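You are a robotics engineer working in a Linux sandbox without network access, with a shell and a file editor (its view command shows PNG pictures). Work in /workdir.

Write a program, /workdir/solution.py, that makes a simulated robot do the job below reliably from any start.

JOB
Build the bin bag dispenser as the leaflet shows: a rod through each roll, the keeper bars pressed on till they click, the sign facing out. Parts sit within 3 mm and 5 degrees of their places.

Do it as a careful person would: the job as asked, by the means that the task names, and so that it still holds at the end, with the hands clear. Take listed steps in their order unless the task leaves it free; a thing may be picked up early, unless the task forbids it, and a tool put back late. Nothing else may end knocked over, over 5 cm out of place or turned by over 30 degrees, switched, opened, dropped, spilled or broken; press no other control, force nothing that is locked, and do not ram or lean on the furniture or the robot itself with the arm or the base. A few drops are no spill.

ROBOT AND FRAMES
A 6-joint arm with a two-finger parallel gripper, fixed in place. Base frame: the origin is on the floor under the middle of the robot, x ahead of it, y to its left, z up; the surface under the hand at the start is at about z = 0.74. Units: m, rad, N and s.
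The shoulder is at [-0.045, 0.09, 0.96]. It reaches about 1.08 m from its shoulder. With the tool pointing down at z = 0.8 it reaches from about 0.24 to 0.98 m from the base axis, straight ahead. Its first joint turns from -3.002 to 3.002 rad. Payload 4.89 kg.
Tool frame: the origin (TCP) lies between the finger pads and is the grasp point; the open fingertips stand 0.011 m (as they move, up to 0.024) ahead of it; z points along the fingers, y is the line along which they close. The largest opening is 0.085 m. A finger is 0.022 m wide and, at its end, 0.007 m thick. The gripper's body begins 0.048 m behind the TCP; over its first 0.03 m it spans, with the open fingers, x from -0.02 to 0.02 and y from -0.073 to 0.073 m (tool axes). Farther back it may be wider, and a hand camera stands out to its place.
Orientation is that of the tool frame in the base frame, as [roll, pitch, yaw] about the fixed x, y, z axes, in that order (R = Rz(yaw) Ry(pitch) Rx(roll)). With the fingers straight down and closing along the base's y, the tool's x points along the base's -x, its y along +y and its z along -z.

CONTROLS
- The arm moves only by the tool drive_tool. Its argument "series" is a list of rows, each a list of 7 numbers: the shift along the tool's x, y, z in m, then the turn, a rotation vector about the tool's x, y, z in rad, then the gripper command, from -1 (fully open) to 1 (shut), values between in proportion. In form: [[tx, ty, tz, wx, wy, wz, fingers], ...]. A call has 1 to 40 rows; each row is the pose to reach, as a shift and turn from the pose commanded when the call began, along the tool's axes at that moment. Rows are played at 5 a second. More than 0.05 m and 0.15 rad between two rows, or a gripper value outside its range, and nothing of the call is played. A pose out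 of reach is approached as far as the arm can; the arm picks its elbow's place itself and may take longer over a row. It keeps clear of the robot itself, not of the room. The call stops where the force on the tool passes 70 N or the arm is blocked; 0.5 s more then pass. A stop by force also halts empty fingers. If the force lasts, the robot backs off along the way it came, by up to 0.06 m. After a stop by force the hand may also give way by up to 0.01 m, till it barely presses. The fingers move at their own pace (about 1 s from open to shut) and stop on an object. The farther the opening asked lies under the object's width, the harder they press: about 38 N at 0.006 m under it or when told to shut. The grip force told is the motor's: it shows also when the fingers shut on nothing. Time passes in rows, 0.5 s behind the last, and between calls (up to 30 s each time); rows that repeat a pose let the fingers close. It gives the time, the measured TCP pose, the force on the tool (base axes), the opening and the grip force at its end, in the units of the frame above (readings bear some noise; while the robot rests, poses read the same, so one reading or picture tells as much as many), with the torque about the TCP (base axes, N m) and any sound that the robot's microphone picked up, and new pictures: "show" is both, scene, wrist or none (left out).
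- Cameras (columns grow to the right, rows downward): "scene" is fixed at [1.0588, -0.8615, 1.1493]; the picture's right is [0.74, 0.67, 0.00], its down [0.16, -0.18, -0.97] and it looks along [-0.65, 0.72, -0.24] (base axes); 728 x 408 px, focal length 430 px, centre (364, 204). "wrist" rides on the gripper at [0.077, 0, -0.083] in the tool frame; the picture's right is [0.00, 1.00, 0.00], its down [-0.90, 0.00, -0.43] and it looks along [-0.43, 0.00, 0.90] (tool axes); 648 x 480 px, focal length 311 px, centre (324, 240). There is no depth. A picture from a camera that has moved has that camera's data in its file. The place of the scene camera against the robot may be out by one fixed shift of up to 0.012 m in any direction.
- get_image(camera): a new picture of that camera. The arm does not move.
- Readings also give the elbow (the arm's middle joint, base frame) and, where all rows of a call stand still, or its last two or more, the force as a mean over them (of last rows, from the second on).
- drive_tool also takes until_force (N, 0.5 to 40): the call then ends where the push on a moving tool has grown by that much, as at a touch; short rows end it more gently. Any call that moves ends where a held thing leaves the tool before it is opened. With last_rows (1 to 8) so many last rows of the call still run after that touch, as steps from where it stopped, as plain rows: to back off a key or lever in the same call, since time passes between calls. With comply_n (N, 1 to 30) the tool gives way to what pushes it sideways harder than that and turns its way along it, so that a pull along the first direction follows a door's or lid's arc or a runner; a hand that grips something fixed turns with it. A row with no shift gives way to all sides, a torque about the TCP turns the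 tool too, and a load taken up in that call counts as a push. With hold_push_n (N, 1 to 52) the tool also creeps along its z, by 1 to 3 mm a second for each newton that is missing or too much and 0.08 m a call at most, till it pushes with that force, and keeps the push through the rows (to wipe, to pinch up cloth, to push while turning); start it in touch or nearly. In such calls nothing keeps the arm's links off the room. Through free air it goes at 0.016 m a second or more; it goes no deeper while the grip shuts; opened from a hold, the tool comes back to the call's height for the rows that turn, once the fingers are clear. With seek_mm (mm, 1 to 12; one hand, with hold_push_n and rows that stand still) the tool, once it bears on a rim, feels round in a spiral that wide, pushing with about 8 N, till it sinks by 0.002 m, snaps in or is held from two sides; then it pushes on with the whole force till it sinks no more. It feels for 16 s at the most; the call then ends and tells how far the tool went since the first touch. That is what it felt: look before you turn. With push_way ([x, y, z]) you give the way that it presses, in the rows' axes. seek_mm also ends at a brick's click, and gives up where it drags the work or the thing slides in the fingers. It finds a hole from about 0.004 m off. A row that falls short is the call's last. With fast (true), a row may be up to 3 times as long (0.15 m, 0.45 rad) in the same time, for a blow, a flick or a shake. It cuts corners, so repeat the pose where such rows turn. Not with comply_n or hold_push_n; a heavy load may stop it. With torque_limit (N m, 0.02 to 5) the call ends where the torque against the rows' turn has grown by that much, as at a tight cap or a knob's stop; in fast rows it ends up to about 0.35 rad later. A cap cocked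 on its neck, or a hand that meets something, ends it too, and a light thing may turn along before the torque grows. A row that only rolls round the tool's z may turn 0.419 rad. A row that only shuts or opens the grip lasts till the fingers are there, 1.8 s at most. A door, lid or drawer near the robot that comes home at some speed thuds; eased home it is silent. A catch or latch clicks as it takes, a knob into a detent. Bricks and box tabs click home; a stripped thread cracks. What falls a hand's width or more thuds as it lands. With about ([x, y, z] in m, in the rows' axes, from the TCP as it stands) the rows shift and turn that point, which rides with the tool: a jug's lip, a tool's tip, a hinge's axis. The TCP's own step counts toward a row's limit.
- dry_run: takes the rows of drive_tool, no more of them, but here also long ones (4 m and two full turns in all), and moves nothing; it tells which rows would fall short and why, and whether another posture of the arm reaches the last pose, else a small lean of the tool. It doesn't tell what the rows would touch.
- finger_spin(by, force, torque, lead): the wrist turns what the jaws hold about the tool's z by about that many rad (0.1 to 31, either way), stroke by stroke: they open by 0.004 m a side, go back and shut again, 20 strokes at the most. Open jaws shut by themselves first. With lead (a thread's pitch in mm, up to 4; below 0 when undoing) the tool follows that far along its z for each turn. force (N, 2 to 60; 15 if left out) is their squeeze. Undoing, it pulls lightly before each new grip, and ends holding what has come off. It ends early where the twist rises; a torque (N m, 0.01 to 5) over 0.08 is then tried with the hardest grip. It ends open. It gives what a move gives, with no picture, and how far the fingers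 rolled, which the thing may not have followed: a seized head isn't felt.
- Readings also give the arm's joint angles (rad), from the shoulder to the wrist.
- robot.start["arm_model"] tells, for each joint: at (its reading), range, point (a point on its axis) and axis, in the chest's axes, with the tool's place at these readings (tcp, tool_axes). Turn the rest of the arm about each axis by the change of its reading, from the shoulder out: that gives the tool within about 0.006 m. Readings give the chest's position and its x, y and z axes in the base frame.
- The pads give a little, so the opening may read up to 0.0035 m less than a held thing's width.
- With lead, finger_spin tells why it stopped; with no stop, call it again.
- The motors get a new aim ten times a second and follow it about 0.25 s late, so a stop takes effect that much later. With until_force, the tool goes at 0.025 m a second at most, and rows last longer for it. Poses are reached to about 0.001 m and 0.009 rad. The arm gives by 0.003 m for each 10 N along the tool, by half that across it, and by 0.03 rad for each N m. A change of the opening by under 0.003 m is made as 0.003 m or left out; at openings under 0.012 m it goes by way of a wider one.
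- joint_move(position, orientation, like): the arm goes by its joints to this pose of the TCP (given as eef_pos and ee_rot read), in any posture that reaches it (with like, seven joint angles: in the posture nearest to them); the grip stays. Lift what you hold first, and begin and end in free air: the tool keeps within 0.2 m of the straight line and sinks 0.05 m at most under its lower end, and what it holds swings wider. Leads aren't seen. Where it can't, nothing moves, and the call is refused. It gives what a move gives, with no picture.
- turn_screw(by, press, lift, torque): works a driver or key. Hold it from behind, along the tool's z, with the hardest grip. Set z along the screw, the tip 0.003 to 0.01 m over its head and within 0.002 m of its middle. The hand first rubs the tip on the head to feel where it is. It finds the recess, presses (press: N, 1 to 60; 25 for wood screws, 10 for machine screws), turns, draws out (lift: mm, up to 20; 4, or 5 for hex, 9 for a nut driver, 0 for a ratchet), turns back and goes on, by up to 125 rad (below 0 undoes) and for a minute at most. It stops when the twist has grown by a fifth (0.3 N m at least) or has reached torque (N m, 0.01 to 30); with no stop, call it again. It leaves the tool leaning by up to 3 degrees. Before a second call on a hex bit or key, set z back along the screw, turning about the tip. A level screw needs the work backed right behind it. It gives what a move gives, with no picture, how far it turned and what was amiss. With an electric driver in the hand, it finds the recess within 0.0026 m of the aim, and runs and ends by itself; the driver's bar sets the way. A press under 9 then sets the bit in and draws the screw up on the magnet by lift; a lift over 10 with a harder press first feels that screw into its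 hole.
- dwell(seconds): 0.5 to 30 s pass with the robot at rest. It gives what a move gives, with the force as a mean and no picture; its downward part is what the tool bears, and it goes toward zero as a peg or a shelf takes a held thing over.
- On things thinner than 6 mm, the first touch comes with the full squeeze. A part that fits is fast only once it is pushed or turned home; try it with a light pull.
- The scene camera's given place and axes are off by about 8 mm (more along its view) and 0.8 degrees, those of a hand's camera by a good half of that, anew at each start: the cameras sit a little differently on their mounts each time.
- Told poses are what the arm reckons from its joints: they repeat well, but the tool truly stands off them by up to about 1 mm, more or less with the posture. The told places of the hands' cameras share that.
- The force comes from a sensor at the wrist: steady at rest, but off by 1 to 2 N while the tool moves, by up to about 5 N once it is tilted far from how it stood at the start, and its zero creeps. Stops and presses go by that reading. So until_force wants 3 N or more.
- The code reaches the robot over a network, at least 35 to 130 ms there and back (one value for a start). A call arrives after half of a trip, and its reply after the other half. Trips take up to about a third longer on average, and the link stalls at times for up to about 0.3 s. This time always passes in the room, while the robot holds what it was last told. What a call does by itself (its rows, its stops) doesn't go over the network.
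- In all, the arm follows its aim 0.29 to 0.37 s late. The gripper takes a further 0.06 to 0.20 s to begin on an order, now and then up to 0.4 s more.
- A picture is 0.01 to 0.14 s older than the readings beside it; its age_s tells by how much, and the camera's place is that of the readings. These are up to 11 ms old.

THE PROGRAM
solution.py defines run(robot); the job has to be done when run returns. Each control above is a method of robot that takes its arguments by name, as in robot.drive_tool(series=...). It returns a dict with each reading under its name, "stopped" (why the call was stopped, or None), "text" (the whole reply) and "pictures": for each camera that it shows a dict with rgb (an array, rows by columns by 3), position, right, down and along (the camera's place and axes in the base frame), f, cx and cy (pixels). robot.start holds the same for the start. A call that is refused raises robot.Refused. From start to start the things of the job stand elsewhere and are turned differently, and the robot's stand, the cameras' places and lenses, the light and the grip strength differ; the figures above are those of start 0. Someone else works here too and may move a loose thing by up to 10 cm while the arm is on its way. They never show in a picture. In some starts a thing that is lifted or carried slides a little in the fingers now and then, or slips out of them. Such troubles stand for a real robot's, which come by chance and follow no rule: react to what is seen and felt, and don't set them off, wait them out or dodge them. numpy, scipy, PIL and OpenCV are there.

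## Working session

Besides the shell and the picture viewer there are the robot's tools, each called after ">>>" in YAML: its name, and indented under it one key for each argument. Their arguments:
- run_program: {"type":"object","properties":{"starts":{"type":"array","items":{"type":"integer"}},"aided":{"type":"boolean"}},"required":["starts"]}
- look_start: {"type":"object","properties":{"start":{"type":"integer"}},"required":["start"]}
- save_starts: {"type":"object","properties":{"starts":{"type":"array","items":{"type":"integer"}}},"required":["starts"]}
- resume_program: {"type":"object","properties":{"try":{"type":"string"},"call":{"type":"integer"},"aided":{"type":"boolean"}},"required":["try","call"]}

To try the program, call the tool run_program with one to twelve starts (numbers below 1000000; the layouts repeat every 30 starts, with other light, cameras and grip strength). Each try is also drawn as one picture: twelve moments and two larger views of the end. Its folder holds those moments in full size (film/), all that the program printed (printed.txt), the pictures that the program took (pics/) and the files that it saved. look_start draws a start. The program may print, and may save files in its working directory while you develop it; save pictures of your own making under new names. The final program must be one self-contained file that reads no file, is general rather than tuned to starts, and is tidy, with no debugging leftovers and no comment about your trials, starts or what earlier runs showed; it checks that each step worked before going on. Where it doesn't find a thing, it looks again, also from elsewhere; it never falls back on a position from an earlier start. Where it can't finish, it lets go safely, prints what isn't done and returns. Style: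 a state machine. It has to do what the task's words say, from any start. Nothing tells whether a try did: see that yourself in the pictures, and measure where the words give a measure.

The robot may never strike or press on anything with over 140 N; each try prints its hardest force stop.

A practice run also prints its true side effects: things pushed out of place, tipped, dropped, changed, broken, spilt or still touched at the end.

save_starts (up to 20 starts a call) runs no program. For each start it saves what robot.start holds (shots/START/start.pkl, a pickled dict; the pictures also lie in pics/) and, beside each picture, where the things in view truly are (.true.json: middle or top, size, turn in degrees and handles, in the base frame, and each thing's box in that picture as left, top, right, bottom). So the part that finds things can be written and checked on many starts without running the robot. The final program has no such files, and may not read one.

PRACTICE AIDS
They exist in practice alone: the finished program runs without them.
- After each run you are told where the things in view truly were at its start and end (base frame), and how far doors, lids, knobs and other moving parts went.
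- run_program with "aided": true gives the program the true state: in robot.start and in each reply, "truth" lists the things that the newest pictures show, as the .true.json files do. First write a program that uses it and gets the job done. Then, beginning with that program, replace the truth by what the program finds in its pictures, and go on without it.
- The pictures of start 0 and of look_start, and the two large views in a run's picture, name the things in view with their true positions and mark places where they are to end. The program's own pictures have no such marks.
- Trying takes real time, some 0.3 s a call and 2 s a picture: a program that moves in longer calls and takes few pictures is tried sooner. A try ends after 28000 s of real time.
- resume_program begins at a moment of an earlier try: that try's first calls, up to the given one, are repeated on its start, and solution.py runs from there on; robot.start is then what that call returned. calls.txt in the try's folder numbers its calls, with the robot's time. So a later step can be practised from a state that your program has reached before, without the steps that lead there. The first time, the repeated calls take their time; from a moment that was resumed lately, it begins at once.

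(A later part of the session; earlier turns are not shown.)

```bash
cd /workdir; sed -n 312,340p src/h_job.py; cat src/e_bench.py src/f_pilot.py
```

```text
            cost = 2 * abs(lean - 0.55) + 20 * aside + 1500 * max(0, 0.006 - bite) - 100 * bite + 3 * (1 - frame.R[2, 2])
            grips.append((cost, Grip(pose, width + 0.013)))
        return grips

    def stands(self, part):
        """Where a flat part can stand on its end and then be taken by its upper edge.

        Returns the holder, how far the part enters it, and (cost, pose on the holder) pairs.
        """
        bench, before, stands = self.bench, part.local, []
        onward = self.shelves() if part is bench.sign else self.places(part)
        if part in bench.plates:
            holder, slots, floor, top = bench.base, self.free_channels(), FLOOR, CHANNEL_TOP
        else:
            holder, floor, top = bench.rack, RACK_FLOOR, RIB_TOP
            slots = (-RACK_PITCH, 0) if part is bench.sign else (-RACK_PITCH / 2,)
        for x, yaw, way in product(slots, np.arange(0, 4, 1 if part in bench.keepers else 2) * math.pi / 2, BOTH_WAYS):
            stand = flat(x, 0, floor + part.shape.hi[1], yaw) @ Pose(R=turn((way * math.pi / 2, 0, 0)))
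            stand, troubles = stand @ Pose(-part.shape.middle), []
            part.pose = holder.pose @ stand
            for _ in range(1 + (part is bench.sign)):
                troubles.append(min(self.edge_grip(part, onward)[0], 30))
                part.pose = part.flipped(0, math.pi, 0)
            stands.append((sum(troubles), stand))
        part.local = before
        return holder, top - floor, stands

    def upend(self):
        """Stands a flat part on its end, where the fingers can change their grip for one on its upper edge."""


# ---------------------------------------------------------------- the things on the table

ON_TABLE = (0.01, 0.01, 0, 0, 0, 0.1)
IN_SLOT = (0.0003, 0.006, 0, 0, 0.03, 0.003)
SUNK = (0, 0.002, 0.004, 0.04, 0.02, 0)
IN_CRADLE = (0.001, 0.008, 0, 0, 0, 0.01)
IN_REST = (0, 0.008, 0, 0, 0, 0)
CROSSWISE = (0.002, 0, 0.002, 0.02, 0, 0.02)
ASTRAY = (0.004, 0.004, 0.004, 0.05, 0.05, 0.05)
IN_HAND = (0.004, 0.0004, 0.004, 0.004, 0.04, 0.004)
EDGE_ON = (0.0004, 0, 0.004, 0, 0.004, 0.004)

STANDING = Pose((0, 0, ROLL_HALF), turn((-math.pi / 2, 0, 0)))


class Bench:
    """What is known of the things on the table."""

    def __init__(self):
        self.table = Part("table", None, local=flat(0, 0, TABLE_Z))
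        self.astray = Part("heap", None, self.table)       # carries the parts that lie or lean anyhow
        self.hand = Part("hand", None)
        self.base = Part("base", base_shape(), self.table)
        self.rack = Part("plate rack", rack_shape(), self.table)
        self.rest = Part("rod rest", rest_shape(), self.table)
        self.leaflet = Part("leaflet", leaflet_shape(), self.table)
        self.plates = [Part("side plate", plate_shape(), self.rack, flat(x, 0, RACK_FLOOR), 0.006)
                       for x in (-RACK_PITCH, 0)]
        self.sign = Part("sign", sign_shape(), self.rack, flat(RACK_PITCH, 0, RACK_FLOOR), 0.004)
        self.rods = [Part("rod", rod_shape(), self.rest, flat(x, 0, REST_ROD_Z), 2 * ROD_R)
                     for x in (-REST_PITCH, 0, REST_PITCH)]
        self.rolls = [Part(f"{name} roll", roll_shape(paint), self.table, STANDING, 2 * ROLL_R)
                      for name, paint in (("blue", BLUE), ("green", GREEN), ("black", BLACK))]
        self.keepers = [Part("keeper bar", keeper_shape(), self.table, width=0.016) for _ in range(2)]
        self.parts = [self.base, self.rack, self.rest, self.leaflet, *self.rolls, *self.keepers,
                      *self.plates, self.sign, *self.rods]
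        for part in self.parts:
            part.lost = part.carrier is self.table

    @property
    def scene(self):
        return [part for part in self.parts if part.known]

    def group(self, part):
        """The part and all that it carries."""
        return [part] + [p for p in self.parts if p is not part and p.goes_with(part) and not p.lost]

    def root(self, part):
        """The thing on the table, or in the hand, that carries the part."""
        return part if part.carrier in (self.table, self.astray, self.hand) else self.root(part.carrier)

    def freedom(self, part):
        if part.carrier is self.hand:
            return Freedom(part, EDGE_ON) if part is self.sign else Freedom(part, IN_HAND, self.hand.pose)
        if part.carrier in (self.table, self.astray):
            return Freedom(part, ON_TABLE if part.carrier is self.table else ASTRAY, Pose(part.centre))
        if part.round:
            return Freedom(part, IN_REST if part in self.rods else IN_CRADLE, upright(part.pose))
        return Freedom(part, IN_SLOT)

    def refine(self, views, part, reaches=NARROW):
        """Fits the part together with what carries it and what that carries."""
        fit(views, self.scene, [self.freedom(p) for p in self.group(self.root(part)) if not p.threaded], reaches)

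    def confirm(self, views, part, slack=1.3):
        """Tells whether the views show the part about where it is thought to be, and if so takes its place from them."""
        if part in self.rods:
            fit(views, self.scene, [Freedom(part, CROSSWISE)])
            return max(evidence(views, self.scene, part).sides, Hunt(views, self.scene, part).merit_of([part.pose])[0]) > 0.35
        group = self.group(self.root(part))
        before = [p.local for p in group]
        for reaches in (NARROW, WIDE):
            self.refine(views, part, reaches)
            if self.borne_out(views, part, slack):
                return True
            for p, local in zip(group, before):
                p.local = local
        return False

    def confirm_held(self, view, part):
        """The same for the held part, which may have slid and swung between the pads.

        Of the sign the camera sees only one corner, and so only how far it has slid down.
        """
        def refined():
            self.refine([view], part, FINE)
            seen = evidence([view], self.scene, part)
            return (seen.sides + seen.ends if seen.ends > 0.3 and seen.colour > 0.5 else 0.0), part.local

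        before = part.local
        merit, local = refined()
        if part is self.sign:
            shifts, turns, swings = np.outer(np.arange(-12, 6, 0.5), before.R[:, 2]) / 1000, np.zeros((1, 3)), (0,)
        else:
            shifts = np.array(list(product(np.arange(-12, 12.1, 0.5), (-0.4, 0, 0.4), np.arange(-6, 12.1)))) / 1000
            turns, swings = np.outer(np.arange(-12, 13) * 0.015, EYE[1]), (0, 0.25, -0.25)
        for swing in swings:
            if merit < (1.4 if swing else 1.7):
                part.local = Pose(0.015 * UP, turn((0, swing, 0))) @ before.moved(-0.015 * UP)
                for scale in (1, 0.25):
                    align(view, self.scene, part, self.hand.pose, shifts * scale, turns * scale)
                if (other := refined())[0] > 1.1 * merit:
                    merit, local = other
        part.local = local if merit else before
        return merit > 0

    def confirm_as_one(self, view, thing):
        """The same for a thing on the table and all on it, taken as one piece."""
        before = thing.local
        for reaches in (NARROW, WIDE):
            fit([view], self.scene, [self.freedom(thing)], reaches)
            seen = evidence([view], self.scene, *self.group(thing), slack=2.0)
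            if seen.sides > 0.5 and seen.ends > 0.3:
                return True
            thing.local = before
        return False

    def borne_out(self, views, part, slack=1.3):
        """Tells whether the views bear out the part, by itself or, as they may hide it, with the things on it."""
        def sound(*parts):
            seen = evidence(views, self.scene, *parts, slack=slack)
            return seen.sides > 0.45 and seen.ends > 0.3 and seen.colour > 0.5

        return sound(part) or sound(*(p for p in self.group(part) if not p.threaded))

    def gone(self, view):
        """The things on the table that the view shows not to be where they were."""
        scene = self.scene
        colours = {p: view.colours(p, scene) for p in scene if p.carrier in (self.table, self.astray) and p is not self.leaflet}
        return [part for part, values in colours.items() if len(values) > 60 and np.mean(values) < 0.2]

    def lose(self, part):
        """Notes that a part has to be looked for."""
        if part.carrier is self.hand:
            part.put_on(self.astray, part.pose.moved(UP * (TABLE_Z + 0.03 - part.centre[2])))
            part.tumbled = True
        else:
            part.berths = [(part.carrier, part.local)]
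        for rod in self.rods:
            rod.tumbled |= rod.carrier is part
        part.lost = True

    def calibrate(self, views, reaches, fingers=None):
        freedoms = [self.freedom(part) for part in self.scene]
        fit(views, self.scene, [Freedom(self.table, (0, 0, 0.0005, 0, 0, 0))] + freedoms, reaches, True, fingers)

    def merit(self, views, scene, parts, slack=1.3):
        return np.mean([np.prod(evidence(views, scene, p, slack=max(slack, 3.0 * (p in self.rods)))) ** (1 / 3) for p in parts])

    def find(self, views, part, centre, reach, slack=1.3):
        """Searches the views for a thing on the table; tells whether they show it."""
        group, start = self.group(part), part.pose
        others = [p for p in self.scene if p not in group]
        round_about = abs(start.R[2, 1]) > 0.9
        yaws = [0.0] if round_about else np.radians(np.arange(0, 360, 4))
        best = None, 0.0
        for rank, motion in enumerate(search(views, group, centre, reach, yaws, 16)):
            if rank >= 2 and best[1] > 0.72:
                break
            part.pose = motion @ start
            if any(part.gap(other, 0.0) < -0.006 for other in others):
                continue
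            fit(views, others + group, [self.freedom(part)], WIDE)
            if any(part.gap(other, 0.0) < -0.006 for other in others):
                continue
            merit = self.merit(views, others + group, group, slack)
            if merit > best[1]:
                best = part.pose, merit
        part.lost = best[1] < 0.55
        part.pose = start if part.lost else best[0]
        return not part.lost

    def find_again(self, views, part, centre, reach):
        """The same for a lost part, which may be back in a berth or lie anyhow."""
        scene = self.scene
        hunt, best = Hunt(views, scene, part), (0.5, None, part.carrier, part.local)
        for in_berth in self.guesses(hunt, centre, reach):
            merit = hunt.merit_of([part.pose], 0.3 if part.threaded else 0.7)[0]
            if part not in self.rods:
                merit = 0.75 * self.merit(views, scene + [part], [part]) + 0.25 * merit
            if in_berth or all(part.gap(other, 0.0) > -0.003 for other in scene if other is not part.carrier):
                best = max(best, (merit + 0.06 * in_berth, in_berth, part.carrier, part.local), key=lambda entry: entry[0])
            part.lost = True
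        _, in_berth, part.carrier, part.local = best
        part.lost, part.tumbled = in_berth is None, part.tumbled or not in_berth
        for rod in self.group(part)[1:] if part in self.rolls and in_berth is False else ():
            self.lose(rod)
            self.find_again(views, rod, centre, reach)
            rod.lost = False        # a rod that shows nowhere else is still in its roll
        return not part.lost

    def guesses(self, hunt, centre, reach):
        """Puts the hunted part in each of its likely places in turn, and yields whether that is a berth."""
        part, views, scene = hunt.part, hunt.views, self.scene + [hunt.part]
        for carrier, local in [berth for berth in part.berths if berth[0] is not self.table] + [part.home]:
            part.carrier, part.local = carrier, local
            if not carrier.known or carrier is self.table and not self.find(views, part, centre, reach):
                continue
            if carrier.shape:
                poses = [part.pose @ Pose((0, shift, 0)) for shift in np.arange(-0.12, 0.12, 0.002)]
                part.pose = poses[hunt.merit_of(poses, 0.3).argmax()]
            if part not in self.rods:
                fit(views, scene, [self.freedom(part)], WIDE)
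            yield True
        for pose, half_turn in product(hunt.poses(centre, reach, 5), (0, math.pi)[:1 + (part in self.plates)]):
            part.put_on(self.astray, upright(pose) if part.round else pose)
            part.pose = part.flipped(0, half_turn, 0)
            if part not in self.rods:
                fit(views, scene, [Freedom(part, np.multiply(ASTRAY, 3), Pose(part.centre))], WIDE)
            for roll in self.rolls if part in self.rods else ():
                if roll.known and part.gap(roll, 0.0) < -0.005 and abs(part.pose.R[:, 1] @ roll.pose.R[:, 1]) > 0.93:
                    part.put_on(roll)
            yield False


# ---------------------------------------------------------------- getting about

def straddle(frame, along, depth, width, way, lean=0.0, tilt=0.0):
    """A tool pose across a long part, the fingertips `depth` past a point of the frame's y axis.

    The hand faces along `way` times that axis, leans along it and tilts about it.
    """
    R = frame.R @ turn((0, tilt, 0)) @ hand_axes(way * math.pi / 2, lean)
    return Pose(frame @ (0, along, 0) + R[:, 2] * (depth - tips_ahead(width)), R)


def raised(pose, height):
    """The pose drawn back upwards, in the plane between the fingers."""
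    closing = pose.R[:, 1]
    return pose.moved(height * unit(UP - closing * closing[2]))


def cheapest(options, trouble):
    """Of (cost, choice) pairs, the least sum of cost and trouble, with its choice."""
    best = math.inf, None
    for cost, choice in sorted(options, key=lambda option: option[0]):
        if cost >= best[0]:
            break
        best = min(best, (cost + trouble(choice), choice), key=lambda option: option[0])
    return best


class Pilot:
    """Chooses and drives ways for the hand that keep it, and what it holds, clear of the known things."""

    CRUISE = 0.185       # on long ways nothing hangs lower than this over the table

    def __init__(self, robot, bench):
        self.arm, self.bench, self.kinematics = Arm(robot), bench, Kinematics(robot.start)
        self.camera = Camera(self.arm.picture(), self.arm.pose)
        self.track()

    def track(self, pose=None):
        """Puts the model of the hand where the hand is, or at a pose that is being weighed."""
        self.bench.hand.pose = pose or self.arm.pose

    def look(self):
        view = View(self.arm.picture(), self.arm.opening, self.camera)
        self.arm.pose = view.told @ self.camera.mount.inv()
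        self.track()
        return view

    def room(self, pose, opening, limit, ignore=(), floor=0.0):
        """The clearance of the arm, the hand and its load at this pose, as far as it is under `limit`."""
        hand, radius = self.bench.hand, self.kinematics.LINK_RADIUS
        hand.shape = hand_shape(round(opening * 1000))
        self.track(pose)
        scene = [p for p in self.bench.scene if p not in ignore]
        moving, links = [hand] + [p for p in scene if p.goes_with(hand)], self.kinematics.links(pose)
        lowest = min(links[:, 2].min() - radius, *((p.pose @ p.shape.corners)[:, 2].min() for p in moving))
        room = min(limit, lowest - self.bench.table.pose.p[2] - floor)
        for thing in scene:
            if room > -0.002 and thing not in moving:
                give = ROLL_SAG if thing.round and thing.carrier is self.bench.base else 0.0     # a hung roll swings
                room = min(room, thing.shape.gap(thing.pose.inv() @ links, room + radius) - radius,
                           *(p.gap(thing, room) + give for p in moving))
        self.track()
        return room

    def trouble(self, poses, opening, ignore=()):
        """How awkward these poses are: 0 where they are roomy and easy to reach, infinite where they cannot be."""
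        spare = min(self.kinematics.spare(pose) for pose in poses)
        room = 0.008
        for pose in poses:
            if spare < 0 or (room := self.room(pose, opening, room, ignore)) < -0.001:
                return math.inf
        return 2 * max(0.0, 1 - spare / 0.025) + 5 * (1 - room / 0.008) ** 2

    def route(self, goal, opening):
        """Poses along the first clear way to the goal: the direct one if it is near, else up, across and down."""
        here, kin = self.arm.aim, self.kinematics
        spare = min(0.0, kin.spare(here), kin.spare(goal)) - 0.004
        rises = [None] * int(distances(here, goal)[0] < 0.2) + [0.2, 0.24, 0.29, 0.35, 0.42]
        for margin, rise in product((0.01, 0.002), rises):
            tight = [min(margin, self.room(pose, opening, 0.02) - 0.002) for pose in (here, goal)]
            if rise is None:
                legs = [(kin.sweep(here, goal), min(tight), 0.0)]
            else:
                tops = [max(p.p[2], TABLE_Z + rise) for p in (here, goal)]
                up, down = ([kin.drawn_in(p.at_height(z)) for z in (min(p.p[2] + 0.05, top), top)]
                            for p, top in zip((here, goal), tops))
                legs = [(straight(here, up[0]), tight[0], 0.0), (straight(*up), tight[0], 0.0),
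                        (kin.sweep(up[1], down[1]), margin + 0.002, self.CRUISE - 0.012),
                        (straight(down[1], down[0]), tight[1], 0.0), (straight(down[0], goal), tight[1], 0.0)]
            if all(kin.spare(pose) > spare and self.room(pose, opening, need, floor=floor) >= need - 1e-9
                   for way, need, floor in legs for pose in steps(way, 0.02)):
                return [pose for way, _, _ in legs if sum(distances(way(0), way(1))) > 1e-4 for pose in steps(way)]
        return None

    def travel(self, goal, opening=None):
        """Goes to a pose in free air, changing the opening of an empty hand on the way."""
        if opening is not None:
            self.arm.asked = opening
        route = self.route(goal, max(self.arm.opening, self.arm.asked))
        if route is None:
            raise Setback("there is no clear way for the hand")
        if not self.arm.follow(route or [goal]):
            raise Setback("the arm was held up on its way")
        self.track()

    def aimed_at(self, point, distance, heading, lean):
        """The tool pose that shows the point in the part of the picture that the fingers leave free."""
        R = hand_axes(heading, lean)
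        eye = point - distance * R @ self.camera.mount.R @ unit((0, -0.3, 1))
        return Pose(eye - R @ self.camera.mount.p, R)

    def ring(self, point, distance):
        """Up to four poses that show a point from different sides."""
        def clear(pose):
            return self.kinematics.spare(pose) > 0.005 and self.room(pose, Arm.FULL_OPENING, 0.03) > 0.025

        poses = []
        for swing in (-1.5, 0.0, 1.5, math.pi):
            slants = ((heading_of(point) + swing, 0.35), (heading_of(point) + swing + math.pi, -0.65),
                      (heading_of(point) + swing, 0.1), (heading_of(point) + swing + math.pi, -0.4))
            choices = (self.kinematics.drawn_in(self.aimed_at(point, distance, *slant)) for slant in slants)
            poses.append(next(filter(clear, choices), None))
        return [pose for pose in poses if pose]

    def viewpoints(self, part, distance, heading, side=None):
        """Poses from which the part can be seen, the best first.

        `heading` is the way to face if possible, and `side` a direction from the part in which the eye should be.
        """
        opening = self.arm.opening if self.load else Arm.FULL_OPENING
        clear, ranked = self.camera.beside_hand(opening), []
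        points = part.pose @ part.shape.probes[::max(1, len(part.shape.probes) // 60)]
        slants = [(1, lean) for lean in (-0.75, -0.15, 0.05, 0.25, 0.45)]
        if side is not None:
            slants += product((1, 0.75), (-1.0, -0.55, 0.7))
        for swing, (share, lean) in product(np.radians(np.arange(-180, 180, 30)), slants):
            pose = self.aimed_at(part.centre, share * distance, heading + swing, lean)
            eye = pose @ self.camera.mount @ self.camera.error
            if self.kinematics.spare(pose) < 0.01 or self.room(pose, opening, 0.03) < 0.025:
                continue
            lengths = np.linalg.norm(points - eye.p, axis=1)
            self.track(pose)
            hidden = cast([p for p in self.bench.scene if not p.goes_with(part)], eye.p,
                          (points - eye.p) / lengths[:, None])[0] < lengths - 0.02
            self.track()
            seen = View.sample(clear, self.camera.project(eye.inv() @ points)[0][None])[0] * ~hidden
            merit = 4 * seen.mean() - 0.4 * abs(swing) - abs(lean + 0.1) + share
            if side is not None:
                merit += 10 * min(0.5, unit(eye.p - part.centre) @ side)
            ranked.append((merit, heading + swing, pose))
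        chosen = []
        for _, facing, pose in sorted(ranked, key=lambda entry: -entry[0]):
            if all(abs(wrap(facing - other)) > 1.0 for other, _ in chosen):
                chosen.append((facing, pose))
        return [pose for _, pose in chosen]

    def tour(self, poses):
        """Goes to each of the poses to which there is a way, an empty hand wide open, and yields there."""
        for pose in poses:
            if self.route(pose, self.arm.opening if self.load else Arm.FULL_OPENING) is not None:
                self.travel(pose, None if self.load else Arm.FULL_OPENING)
                yield pose

    @property
    def load(self):
        return next((part for part in self.bench.parts if part.carrier is self.bench.hand), None)

    @property
    def heading(self):
        return heading_of(-self.arm.pose.R[:, 0])
```

```bash
cd /workdir; cat src/c_vision.py
```

```text
# ---------------------------------------------------------------- seeing

def between(value, lo, hi, soft):
    return np.clip((value - lo) / soft + 0.5, 0, 1) * np.clip((hi - value) / soft + 0.5, 0, 1)


def told_pose(picture):
    axes = np.column_stack([picture[k] for k in ("right", "down", "along")])
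    return Pose(picture["position"], Rotation.from_matrix(axes).as_matrix())


class Camera:
    """The hand camera: its lens, how it really sits against its told place, and the table's grey in it."""

    def __init__(self, picture, tool):
        self.mount, self.error = tool.inv() @ told_pose(picture), Pose()
        self.f, self.centre = picture["f"], vec(picture["cx"], picture["cy"]) - 0.5
        self.size = np.shape(picture["rgb"])[:2]
        self.grey = None
        self.mask_margin = 20

    def project(self, local):
        depth = np.maximum(local[..., 2], 1e-3)
        return local[..., :2] / depth[..., None] * self.f + self.centre, depth

    def beside_hand(self, opening):
        """The pixels that the hand leaves free."""
        hand = np.zeros(self.size, np.uint8)
        for solid in hand_shape(round(opening * 1000)).solids[:5]:
            pixels, _ = self.project((self.mount @ self.error).inv() @ solid.corners)
            cv2.fillConvexPoly(hand, cv2.convexHull(np.clip(pixels, -4000, 4000).round().astype(np.int32)), 1)
        clear = 1 - cv2.dilate(hand, np.ones((2 * self.mask_margin + 1,) * 2, np.uint8))
        clear[:4] = clear[-4:] = clear[:, :4] = clear[:, -4:] = 0
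        return clear

    def learn_grey(self, pictures):
        """Takes the commonest tint among the lighter pixels for that of the table."""
        pixels = np.vstack([cv2.blur(np.asarray(p["rgb"], np.float32), (3, 3))[:self.size[0] // 2:4, ::4].reshape(-1, 3)
                            for p in pictures]) + 1
        light = pixels.mean(1)
        pixels = pixels[light > 0.6 * np.percentile(light, 85)]
        tint = np.log(pixels[:, [0, 2]] / pixels[:, 1:2])
        counts, a, b = np.histogram2d(*tint.T, bins=60, range=[(-0.3, 0.3), (-0.4, 0.2)])
        i, j = np.unravel_index(cv2.GaussianBlur(counts, (0, 0), 1.5).argmax(), counts.shape)
        off = np.linalg.norm(tint - (a[i] + 0.005, b[j] + 0.005), axis=1)
        self.grey = np.median(pixels[off < 0.04], axis=0).astype(np.float32)


class Edges:
    """Outline points of a part, and for each the edges that the picture shows along its outward normal."""

    def __init__(self, view, part, scene, reach):
        self.view, self.reach = view, reach
        self.points, self.pixels, along, self.across, change, either, self.crease = view.outline(part, scene)
        way = view.project(self.points + 1e-3 * part.pose.R[:, 1])[0] - self.pixels
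        self.endwise = np.abs((way * self.across).sum(1)) > 0.6 * np.linalg.norm(way, axis=1)
        self.weight = np.where(either & ~self.crease, 0.5, 1)
        steps = np.arange(-reach - 1.0, reach + 1.01, 0.5)
        line = self.pixels[:, None] + steps[None, :, None] * self.across[:, None]
        profile = sum(view.sample(view.rgb, line + s * along[:, None]) for s in (-1, 0, 1)) / 3
        slope = ((profile[:, 2:] - profile[:, :-2]) * change[:, None]).sum(2)
        slope[either] = np.abs(slope[either])
        a, b, c = slope[:, :-2], slope[:, 1:-1], slope[:, 2:]
        self.strength = np.where((b >= a) & (b > c), b, 0)
        self.shifts = steps[2:-2] + 0.25 * ((a - c) / np.minimum(a - 2 * b + c, -1e-6)).clip(-1, 1)

    @staticmethod
    def sureness(strength):
        return np.clip((strength - 0.02) / 0.04, 0, 1)

    def strongest(self):
        """How far out each point's strongest edge is, and how surely it is seen."""
        merit = self.strength * (1 - 0.5 * (self.shifts / self.reach) ** 2)
        pick = np.arange(len(merit)), merit.argmax(1)
        return self.shifts[pick], self.sureness(merit[pick]) * self.weight

    def merits(self):
        """How much each edge counts; a point's weaker edges count for a little less than its strongest."""
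        relative = self.strength / (self.strength.max(1, keepdims=True) + 1e-9)
        return self.sureness(self.strength) * (0.4 + 0.6 * relative) * self.weight[:, None]

    def support(self, points):
        """For each set of moved outline points, the share of side points plus that of end points that lie on edges."""
        bump = np.exp(-0.5 * (np.arange(-5, 6) / 2.0) ** 2)
        hits = np.zeros((len(self.points), self.strength.shape[1] + 12))
        for k, height in enumerate(bump):
            band = hits[:, 1 + k:1 + k + self.strength.shape[1]]
            np.maximum(band, height * self.sureness(self.strength), out=band)
        hits -= cv2.blur(hits, (25, 1))
        shift = ((self.view.project(points)[0] - self.pixels) * self.across).sum(-1)
        column = np.clip(np.round(2 * (shift + self.reach)).astype(int) + 6, 0, hits.shape[1] - 1)
        share = np.where(self.endwise, 1 / max(self.endwise.sum(), 3), 1 / max((~self.endwise).sum(), 8))
        return hits[np.arange(len(self.points)), column] @ share


class View:
    """One picture of the hand camera."""

    def __init__(self, picture, opening, camera):
        self.told, self.camera, self.opening = told_pose(picture), camera, opening
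        self.rgb = cv2.GaussianBlur(np.asarray(picture["rgb"], np.float32), (0, 0), 0.7) / camera.grey
        self.clear = camera.beside_hand(opening)
        self.maps = {}

    @property
    def pose(self):
        return self.told @ self.camera.error

    @classmethod
    def of_fingers(cls, shots, camera):
        """What stays the same in pictures taken at one opening, as a view in the tool frame."""
        picture, opening = shots[0]
        view = cls({**picture, "rgb": np.median([p["rgb"] for p, _ in shots], axis=0)}, opening, camera)
        view.told, view.clear = camera.mount, np.ones_like(view.clear)
        return view

    def project(self, points):
        return self.camera.project(self.pose.inv() @ points)

    def rays(self, pixels):
        local = np.column_stack([(pixels - self.camera.centre) / self.camera.f, np.ones(len(pixels))])
        return (local / np.linalg.norm(local, axis=1, keepdims=True)) @ self.pose.R.T

    @cached_property
    def shades(self):
        """Each pixel's lightness, and how much redder and bluer than green it is."""
        r, g, b = (cv2.GaussianBlur(self.rgb, (0, 0), 0.7) + 0.03).transpose(2, 0, 1)
        return (r + g + b) / 3, np.log(r / g), np.log(b / g)

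    def within(self, *bands):
        return math.prod(between(shade, *band) for shade, band in zip(self.shades, bands))

    def likeness(self, paint):
        """How much each pixel looks like this paint, from 0 to 1."""
        if paint not in self.maps:
            self.maps[paint] = self.within(*BANDS[paint])
            if paint == SLATE:
                self.maps[paint] = np.maximum(self.maps[paint], self.within(*PLAIN_SLATE))
        return self.maps[paint]

    def standing_out(self, paint):
        """How much each pixel looks like a part of this paint and unlike the table or a shadow."""
        light = self.shades[0]

        def lighter(size):
            return light / (cv2.morphologyEx(light, cv2.MORPH_OPEN, np.ones((size, size), np.uint8)) + 0.02)

        if paint == STEEL:
            glint = between(lighter(9), 1.2, 99, 0.2) * between(light, 1.3, 99, 0.3)
            return cv2.dilate(glint * self.likeness(STEEL), np.ones((2, 2), np.uint8))
        if paint == WHITE:
            white = self.likeness(WHITE) * between(lighter(55), 1.08, 99, 0.1) * between(light, 1.15, 99, 0.15)
            return np.max([white] + [self.likeness(k) for k in (BLUE, GREEN, BLACK)], axis=0)
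        return self.within(*PLAIN_SLATE) if paint == SLATE else self.likeness(paint)

    @staticmethod
    def sample(image, pixels):
        """Values of an image at pixels given as rows of points."""
        if not pixels.size:
            return np.zeros(pixels.shape[:2] + image.shape[2:])
        pixels = pixels.astype(np.float32)
        return cv2.remap(image, pixels[..., 0], pixels[..., 1], cv2.INTER_LINEAR)

    def shows(self, pixels):
        return self.sample(self.clear, pixels[None])[0] > 0

    def outline(self, part, scene):
        """Edge points of a part at which this view should show a change of paint or, from close by, of shade.

        Creases and bare steel may be lighter on either side, so their edges count either way.
        """
        shape, pose, eye = part.shape, part.pose, self.pose.p
        sight = pose.inv() @ eye - shape.points
        front1, front2 = (shape.face1 * sight).sum(1) > 0, (shape.face2 * sight).sum(1) > 0
        close = (np.linalg.norm(sight, axis=1) < 0.2) & (part.width > 0)
        index = np.flatnonzero(np.where(close | (shape.paints != shape.paints[0]), front1 | front2, front1 != front2))
        points = pose @ shape.points[index]
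        pixels, depth = self.project(points)
        along = self.project(points + 1e-3 * shape.tangents[index] @ pose.R.T)[0] - pixels
        stretch = np.linalg.norm(along, axis=1) + 1e-9
        along /= stretch[:, None]
        keep = (depth > 0.03) & (stretch > 0.1e-3 * self.camera.f / depth) & self.shows(pixels)
        index, points, pixels, along = (a[keep] for a in (index, points, pixels, along))
        across = along[:, ::-1] * (1, -1)
        distance = np.linalg.norm(points - eye, axis=1)
        (d1, p1, n1), (d2, p2, n2) = (cast(scene, eye, self.rays(pixels + s * across)) for s in (-0.8, 0.8))
        own = shape.paints[index]
        crease = close[index] & (p1 == p2) & ((n1 * n2).sum(1) < 0.85) & (np.abs(along[:, 0]) > 0.9)
        first = np.where(crease, np.abs(d1 - distance) < np.abs(d2 - distance), p1 == own)
        keep = ((p1 != p2) | crease) & (p1 != PRINT) & (p2 != PRINT) & (np.where(first, p1, p2) == own)
        keep &= np.abs(np.where(first, d1, d2) - distance) < 0.03
        keep &= np.where(first, d2, d1) > distance - 0.003
        change = COLOURS[p2] - COLOURS[p1]
        either = crease | (np.minimum(p1, p2) <= PALE) & (np.maximum(p1, p2) == STEEL)
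        change -= change.mean(1, keepdims=True) * np.maximum(BY_TINT[p1], BY_TINT[p2])[:, None]
        change[either] = 1.0
        size = np.linalg.norm(change, axis=1)
        keep &= size > 0.1
        outward = np.where(first, 1.0, -1.0)[:, None]
        return (points[keep], pixels[keep], along[keep], (across * outward)[keep],
                (change * outward)[keep] / size[keep, None], either[keep], crease[keep])

    def surface(self, part, scene):
        """A grid of the pixels in which the part should show, with its paint there."""
        corners, _ = self.project(part.pose @ part.shape.corners)
        lo, hi = np.clip([corners.min(0), corners.max(0)], 0, self.camera.size[::-1])
        pixels = np.mgrid[lo[0]:hi[0]:3.0, lo[1]:hi[1]:3.0].reshape(2, -1).T
        pixels = pixels[self.shows(pixels)]
        depth, paint, normal = cast([part], self.pose.p, self.rays(pixels))
        paint[(paint == WHITE) & (normal[:, 2] < 0.5)] = STEEL       # in the shade it may be any grey
        pixels, depth, paint = (a[paint != NOTHING] for a in (pixels, depth, paint))
        keep = cast([p for p in scene if p is not part], self.pose.p, self.rays(pixels))[0] > depth
        return pixels[keep], paint[keep]

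    def colours(self, part, scene):
        """For pixels in which the part should show a telling paint, how much they look like it."""
        return [self.likeness(k)[int(v), int(u)] for (u, v), k in zip(*self.surface(part, scene))
                if k not in (PALE, PRINT)]

    def hidden(self, points, scene):
        """Which of the points are out of the picture or behind something."""
        sight = points - self.pose.p
        lengths = np.linalg.norm(sight, axis=1)
        return ~self.shows(self.project(points)[0]) | (cast(scene, self.pose.p, sight / lengths[:, None])[0] < lengths - 0.004)

    def face_colours(self, part, scene, x, y, z):
        """The colours at those points of a grid in the part's frame that this view shows."""
        points = part.pose @ np.stack(np.meshgrid(x, y, z), -1).reshape(-1, 3)
        return self.sample(self.rgb, self.project(points[~self.hidden(points, scene)])[0][None])[0] + 0.03

    def blue_field(self, sign, scene):
        """How blue the picture is where the blue field of the sign's print should be."""
        r, _, b = self.face_colours(sign, scene, -0.002, np.linspace(-0.068, -0.032, 12), np.linspace(0.006, 0.03, 9)).T
        return np.log(b / r).sum() / max(len(r), 20)

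    def groove(self, keeper, scene):
        """How much darker the picture is along the middle of the keeper bar's underside than along its rims."""
        left, middle, right = (self.face_colours(keeper, scene, x, np.linspace(-0.09, 0.09, 40), 0)[:, 0]
                               for x in (-0.0058, 0, 0.0058))
        facing = unit(keeper.centre - self.pose.p) @ keeper.pose.R[:, 2]
        if facing < 0.3 or min(map(len, (left, middle, right))) < 8:
            return 0.0
        return 1 - np.median(middle) / min(np.median(left), np.median(right))


class Freedom:
    """The motions open to a part, and how far each is expected to go.

    `spread` has six entries: shifts along, then turns about, the axes of `frame`.
    """

    def __init__(self, part, spread, frame=None):
        self.part, self.spread = part, np.array(spread, float)
        self.offset = part.pose.inv() @ (frame or part.pose)
        self.free = np.flatnonzero(self.spread)
        self.moved = np.zeros(6)

    def rates(self, points, pull):
        frame = self.part.pose @ self.offset
        return np.hstack([pull @ frame.R, np.cross(points - frame.p, pull) @ frame.R])[:, self.free]

    def step(self, values):
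        change = np.zeros(6)
        change[self.free] = values
        self.moved += change
        self.part.local = self.part.local @ self.offset @ Pose(change[:3], turn(change[3:])) @ self.offset.inv()


WIDE, NARROW, FINE = (9, 7, 5, 4, 3, 2.5), (5, 4, 3, 2.5), (2, 2)


def settle(rates, shifts, merits, spread, gone, change, scales):
    """Robust least squares in which each point follows the one of its edges that suits it best.

    Returns how well the points then lie on edges, and the change of the unknowns.
    """
    rows = np.arange(len(rates))
    for scale in scales:
        weights = merits / (1 + ((shifts - (rates @ change)[:, None]) / scale) ** 2)
        pick = rows, weights.argmax(1)
        normal = (rates.T * weights[pick]) @ rates + np.diag(spread ** -2)
        change = np.linalg.solve(normal, rates.T @ (weights[pick] * shifts[pick]) - gone / spread ** 2)
    return weights[pick].sum() - 0.5 * (((gone + change) / spread) ** 2).sum(), change


def fit(views, scene, freedoms, reaches=NARROW, calibrate=False, fingers=None):
    """Moves parts (and, to calibrate, the camera on its mount) till their outlines lie on seen edges.

    `fingers` is a view in the tool frame whose finger pads then tie the camera to the hand.
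    """
    camera = views[0].camera
    ends = np.cumsum([0] + [len(f.free) for f in freedoms])
    swell, mount = [0.3], [0.005, 0.005, 0.008, 0.008, 0.008, 0.008]
    spread = np.concatenate([f.spread[f.free] for f in freedoms] + [swell] + [mount] * calibrate)
    sights = [(view, part, scene, 1) for view, part in product(views, scene)
              if not part.threaded and any(part.goes_with(freedom.part) for freedom in freedoms)]
    if fingers:
        pads = Part("pads", pads_shape(fingers.opening))
        sights.append((fingers, pads, [pads], 20))
    for reach in reaches:
        blocks = []
        for view, part, around, weight in sights:
            edges = Edges(view, part, around, reach)
            local = view.pose.inv() @ edges.points
            slant = -(edges.across * local[:, :2]).sum(1) / local[:, 2]
            pull = np.column_stack([edges.across, slant]) * camera.f / local[:, 2:]
            rates = np.zeros((len(local), len(spread)))
            for k, freedom in enumerate(freedoms):
                if part.goes_with(freedom.part):
                    rates[:, ends[k]:ends[k + 1]] = freedom.rates(edges.points, pull @ view.pose.R.T)
                    rates[:, ends[-1]] = ~edges.crease
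            if calibrate:
                rates[:, -6:] = np.column_stack([-pull, -np.cross(local, pull)])
            shift, trust = edges.strongest()
            blocks.append((rates, shift[:, None], weight * trust[:, None], edges.shifts, weight * edges.merits()))
        rates, strongest, trust, shifts, merits = (np.concatenate(b) for b in zip(*blocks))
        spread[ends[-1]] = min(0.3, (0.5 * trust.sum() + 1e-9) ** -0.5)
        gone, still = np.zeros(len(spread)), np.zeros(len(spread))
        gone[:ends[-1]] = np.concatenate([f.moved[f.free] for f in freedoms])
        _, change = settle(rates, strongest, trust, spread, gone, still, reach / np.array([1, 2, 4, 6, 6]))
        if reach <= NARROW[0]:
            tries = [settle(rates, shifts, merits, spread, gone, start, (1.2, 0.8, 0.6, 0.6)) for start in (still, change)]
            _, change = max(tries, key=lambda result: result[0])
        for k, freedom in enumerate(freedoms):
            freedom.step(change[ends[k]:ends[k + 1]])
        if calibrate:
            camera.error = camera.error @ Pose(change[-6:-3], turn(change[-3:]))


def align(view, scene, part, frame, shifts, turns):
    """Tries every pair of a shift and a turn (in the axes of `frame`) on a part, and makes the likeliest one."""
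    edges = Edges(view, part, scene, 45)
    local, best = frame.inv() @ edges.points, (-math.inf, Pose())
    for rotvec in turns:
        merit = edges.support(frame @ (local @ turn(rotvec).T + shifts[:, None]))
        merit -= 20 * np.linalg.norm(shifts, axis=1) + np.linalg.norm(rotvec)
        if merit.max() > best[0]:
            best = merit.max(), Pose(shifts[merit.argmax()], turn(rotvec))
    part.pose = frame @ best[1] @ frame.inv() @ part.pose


Evidence = namedtuple("Evidence", "sides ends colour")


def evidence(views, scene, *parts, slack=1.3):
    """The shares of the parts' side edges, end edges and surface that the views bear out."""
    hits, endwise, colours = [], [], []
    for view, part in product(views, parts):
        edges = Edges(view, part, scene, slack + 1.7)
        shift, trust = edges.strongest()
        hits.append((trust > 0.2) & (np.abs(shift) < slack))
        endwise.append(edges.endwise)
        colours += view.colours(part, scene)
    hits, endwise = np.concatenate(hits), np.concatenate(endwise)
    sides = hits[~endwise] if (~endwise).sum() >= 8 else hits
    return Evidence(sides.sum() / max(len(sides), 8), hits[endwise].sum() / max(endwise.sum(), 3),
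                    sum(colours) / max(len(colours), 10))


def search(views, parts, centre, reach, yaws, count):
    """Where on the table the parts, moved as one, match the pictures' colours best.

    Returns motions that map present poses to found ones, the best first.
    """
    cell = 0.004
    frame = flat(*parts[0].centre[:2], 0, parts[0].pose.yaw)
    corners = frame.inv() @ np.vstack([p.pose @ p.shape.corners for p in parts])
    size = int(np.linalg.norm(corners[:, :2], axis=1).max() / cell) + 4
    line = np.arange(-size, size + 0.1, 0.5) * cell
    spots = np.stack(np.meshgrid(line, line, [2.0]), -1).reshape(-1, 3)
    depth, paint, _ = cast(parts, frame @ spots, np.tile(-UP, (len(spots), 1)))
    away, nearest = distance_transform_edt((paint == NOTHING).reshape(len(line), -1), return_indices=True)
    spots[:, 2] = 2.0 - depth.reshape(away.shape)[tuple(nearest)].ravel()
    rim = ((away > 2) & (away < 7)).ravel()
    use = ((paint != NOTHING) | rim) & (paint != STEEL) & (paint != PRINT)
    spots, paint = spots[use], paint[use]
    zone = (spots[:, 1] > corners[:, 1].max() - 0.015) * 1 - (spots[:, 1] < corners[:, 1].min() + 0.015)
    telling = set(paint) - {NOTHING, PALE, WHITE, BORE}
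    unlike = {view: 1 - np.max([view.likeness(k) for k in telling], axis=0) for view in views}

    line = np.arange(-size - int(reach / cell), size + int(reach / cell) + 1) * cell
    ground = np.stack(np.meshgrid(line + centre[0], line + centre[1]), -1)
    tier, layers = np.round(spots[:, 2] / max(0.01, np.ptp(spots[:, 2]) / 8)), []
    for kind, height in sorted(set(zip(paint, tier))):
        members = (paint == kind) & (tier == height)
        if members.sum() < 9:
            continue
        plane = np.dstack([ground, np.full(ground.shape[:2], spots[members, 2].mean())])
        total, seen = 0.08, 0.2
        for view in views:
            alike = view.likeness(kind) if kind != NOTHING else unlike[view]
            pixels, _ = view.project(plane)
            clear = view.sample(view.clear, pixels)
            total, seen = total + view.sample(alike, pixels) * clear, seen + clear
        layers += [((kind, z), spots[members & (zone == z), :2], (total / seen).astype(np.float32))
                   for z in (-1, 0, 1) if (members & (zone == z)).sum() > 8]

    best, best_yaw = 0.0, 0.0
    for yaw in yaws:
        sums, counts = {}, Counter()
        for key, members, image in layers:
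            cells = np.round(members @ turn(UP * yaw)[:2, :2].T / cell).astype(int).clip(-size, size) + size
            stamp = np.zeros((2 * size + 1, 2 * size + 1), np.float32)
            np.add.at(stamp, (cells[:, 1], cells[:, 0]), 1)
            sums[key] = sums.get(key, 0) + cv2.matchTemplate(image, stamp, cv2.TM_CCORR)
            counts[key] += len(members)
        score = np.mean([np.log(np.maximum(sums[k] / counts[k], 0) + 0.03) for k in sums], axis=0) + 10
        best_yaw, best = np.where(score > best, yaw, best_yaw), np.maximum(score, best)

    found = []
    for _ in range(count):
        i, j = np.unravel_index(best.argmax(), best.shape)
        found.append(flat(*ground[i + size, j + size], 0, best_yaw[i, j]) @ frame.inv())
        best[max(i - 6, 0):i + 7, max(j - 6, 0):j + 7] = 0
    return found


class Hunt:
    """Looks for a long part in any pose, by patches of its colour that the known things do not account for.

    Poses are given as arrays of the part's middles and axes.
    """

    def __init__(self, views, scene, part):
        self.views, self.part = views, part
        self.images = [self.image_of(view, scene) for view in views]
        length, rim = part.shape.half[1], 0.008
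        middle, tips = np.linspace(-0.8, 0.8, 13) * length, length - vec(0.004, 0.009, 0.015)
        steel = part.shape.paints[0] == STEEL        # it shows only by the glint along its top
        across, self.lift = ([0], 0.75 * ROD_R * UP) if steel else ([-0.75, 0, 0.75], 0.0)
        groups = [(0.6, product(middle, across, [0]))]
        for s in (-1, 1):
            groups += [(0.2, product(s * tips, across, [0])), (-0.3, product(middle, [s], [s * rim])),
                       (-0.15, product(s * (length + rim * vec(0.6, 1.2)), across, [0]))]
        groups = [(share, list(spots)) for share, spots in groups]
        self.spots = np.vstack([spots for _, spots in groups])
        self.shares = np.concatenate([[share / len(spots)] * len(spots) for share, spots in groups])

    def image_of(self, view, scene):
        """For each pixel: how much it looks like the part, whether that tells anything, and the scene's distance."""
        rows, columns = view.camera.size
        pixels = np.mgrid[1:columns:3.0, 1:rows:3.0].T
        depth, paint, _ = cast(scene, view.pose.p, view.rays(pixels.reshape(-1, 2)))
        own = self.part.shape.paints[0]
        rivals = [own, BOARD, PRINT] + [STEEL, WHITE, BLUE, GREEN, BLACK, BORE] * (own in (STEEL, WHITE, BLACK))
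        depth, taken = (cv2.resize(a.reshape(pixels.shape[:2]).astype(np.float32), (columns, rows),
                                   interpolation=cv2.INTER_NEAREST) for a in (depth.clip(0, 9), np.isin(paint, rivals)))
        alike = view.standing_out(own)
        telling = view.clear * (1 - alike * cv2.dilate(taken, np.ones((5, 5), np.uint8)))
        return np.dstack([alike * telling, telling, depth]).astype(np.float32)

    def merit(self, p, R, images=None, least=0.7):
        """How well each pose fills a patch in every view; `least` is the share of the part that has to show."""
        half, total = self.part.shape.half * (1, 0, 1), 0.0
        p = p + self.lift
        for view, image in zip(self.views, images or self.images):
            side = np.cross(R[:, :, 1], p - view.pose.p)
            side /= np.linalg.norm(side, axis=1, keepdims=True)
            corner = half * np.sign(np.einsum("nij,ni->nj", R, side))
            across = side * half[0] if self.part.round else np.einsum("nij,nj->ni", R, corner)
            points = p[:, None] + self.spots @ np.stack([R[:, :, 1], across, side], 1)
            alike, telling, depth = view.sample(image, view.project(points)[0]).transpose(2, 0, 1)
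            shown = np.linalg.norm(points - view.pose.p, axis=2) < depth + 0.006
            total += (alike * shown) @ self.shares / np.maximum((telling * shown) @ self.shares.clip(0), least)
        return total / len(self.views)

    def merit_of(self, poses, least=0.7):
        return self.merit(np.array([q @ self.part.shape.middle for q in poses]), np.array([q.R for q in poses]), least=least)

    def seeds(self, centre, reach, chance):
        """Poses through pairs of places that look like the part in all views."""
        places = np.r_[centre[:2], TABLE_Z] + chance.uniform((-reach, -reach, 0), (reach, reach, 0.11), (600, 500, 3))
        votes = 0.0
        for view, image in zip(self.views, self.images):
            alike, telling, _ = view.sample(image, view.project(places)[0]).transpose(2, 0, 1)
            votes += alike - 0.6 * telling
        places = places.reshape(-1, 3)[np.argsort(-votes.ravel() - 0.2 * chance.random(votes.size))[:3000]]
        a, b = places[chance.integers(len(places), size=(2, 100000))]
        apart = np.linalg.norm(a - b, axis=1) / self.part.shape.half[1]
        a, b = (q[(apart > 0.7) & (apart < 2)][:6000] for q in (a, b))
        y = (a - b) / np.linalg.norm(a - b, axis=1, keepdims=True)
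        x = np.cross(y, chance.normal(size=y.shape))
        x /= np.linalg.norm(x, axis=1, keepdims=True)
        return (a + b) / 2, np.stack([x, y, np.cross(x, y)], 2)

    def poses(self, centre, reach, count):
        """The likeliest poses, unlike each other, that a random climb from the seeds ends in."""
        chance, half = np.random.default_rng(0), self.part.shape.half
        p, R = self.seeds(centre, reach, chance)
        for blur, stride, keep in ((4, 0.012, 600), (2, 0.005, 300), (0.8, 0.002, 150)) if len(p) else ():
            images = [np.dstack([cv2.GaussianBlur(image[..., :2], (0, 0), blur), image[..., 2]]) for image in self.images]
            merit = self.merit(p, R, images)
            p, R, merit = (a[np.argsort(-merit)[:keep]] for a in (p, R, merit))
            for _ in range(90):
                step = chance.normal(size=(len(p), 6)) * (chance.random((len(p), 6)) < 0.5) * stride
                new_R = R @ Rotation.from_rotvec(step[:, 3:] / (half[1], 0.02, half[1])).as_matrix()
                new_p = p + np.einsum("nij,nj->ni", R, step[:, :3])
                under = np.abs(new_R[:, 2, 1]) * half[1] + half[0] if self.part.round else np.abs(new_R[:, 2]) @ half
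                new_p[:, 2] = np.maximum(new_p[:, 2], TABLE_Z + under)
                new = self.merit(new_p, new_R, images)
                p[new > merit], R[new > merit], merit = new_p[new > merit], new_R[new > merit], np.maximum(merit, new)
        found = []
        for k in np.argsort(-merit) if len(p) else ():
            if all(np.linalg.norm(p[k] - q.p) > 0.012 or abs(R[k][:, 1] @ q.R[:, 1]) < 0.98 for q in found):
                found.append(Pose(p[k], R[k]))
        return [pose @ Pose(-self.part.shape.middle) for pose in found[:count]]
```

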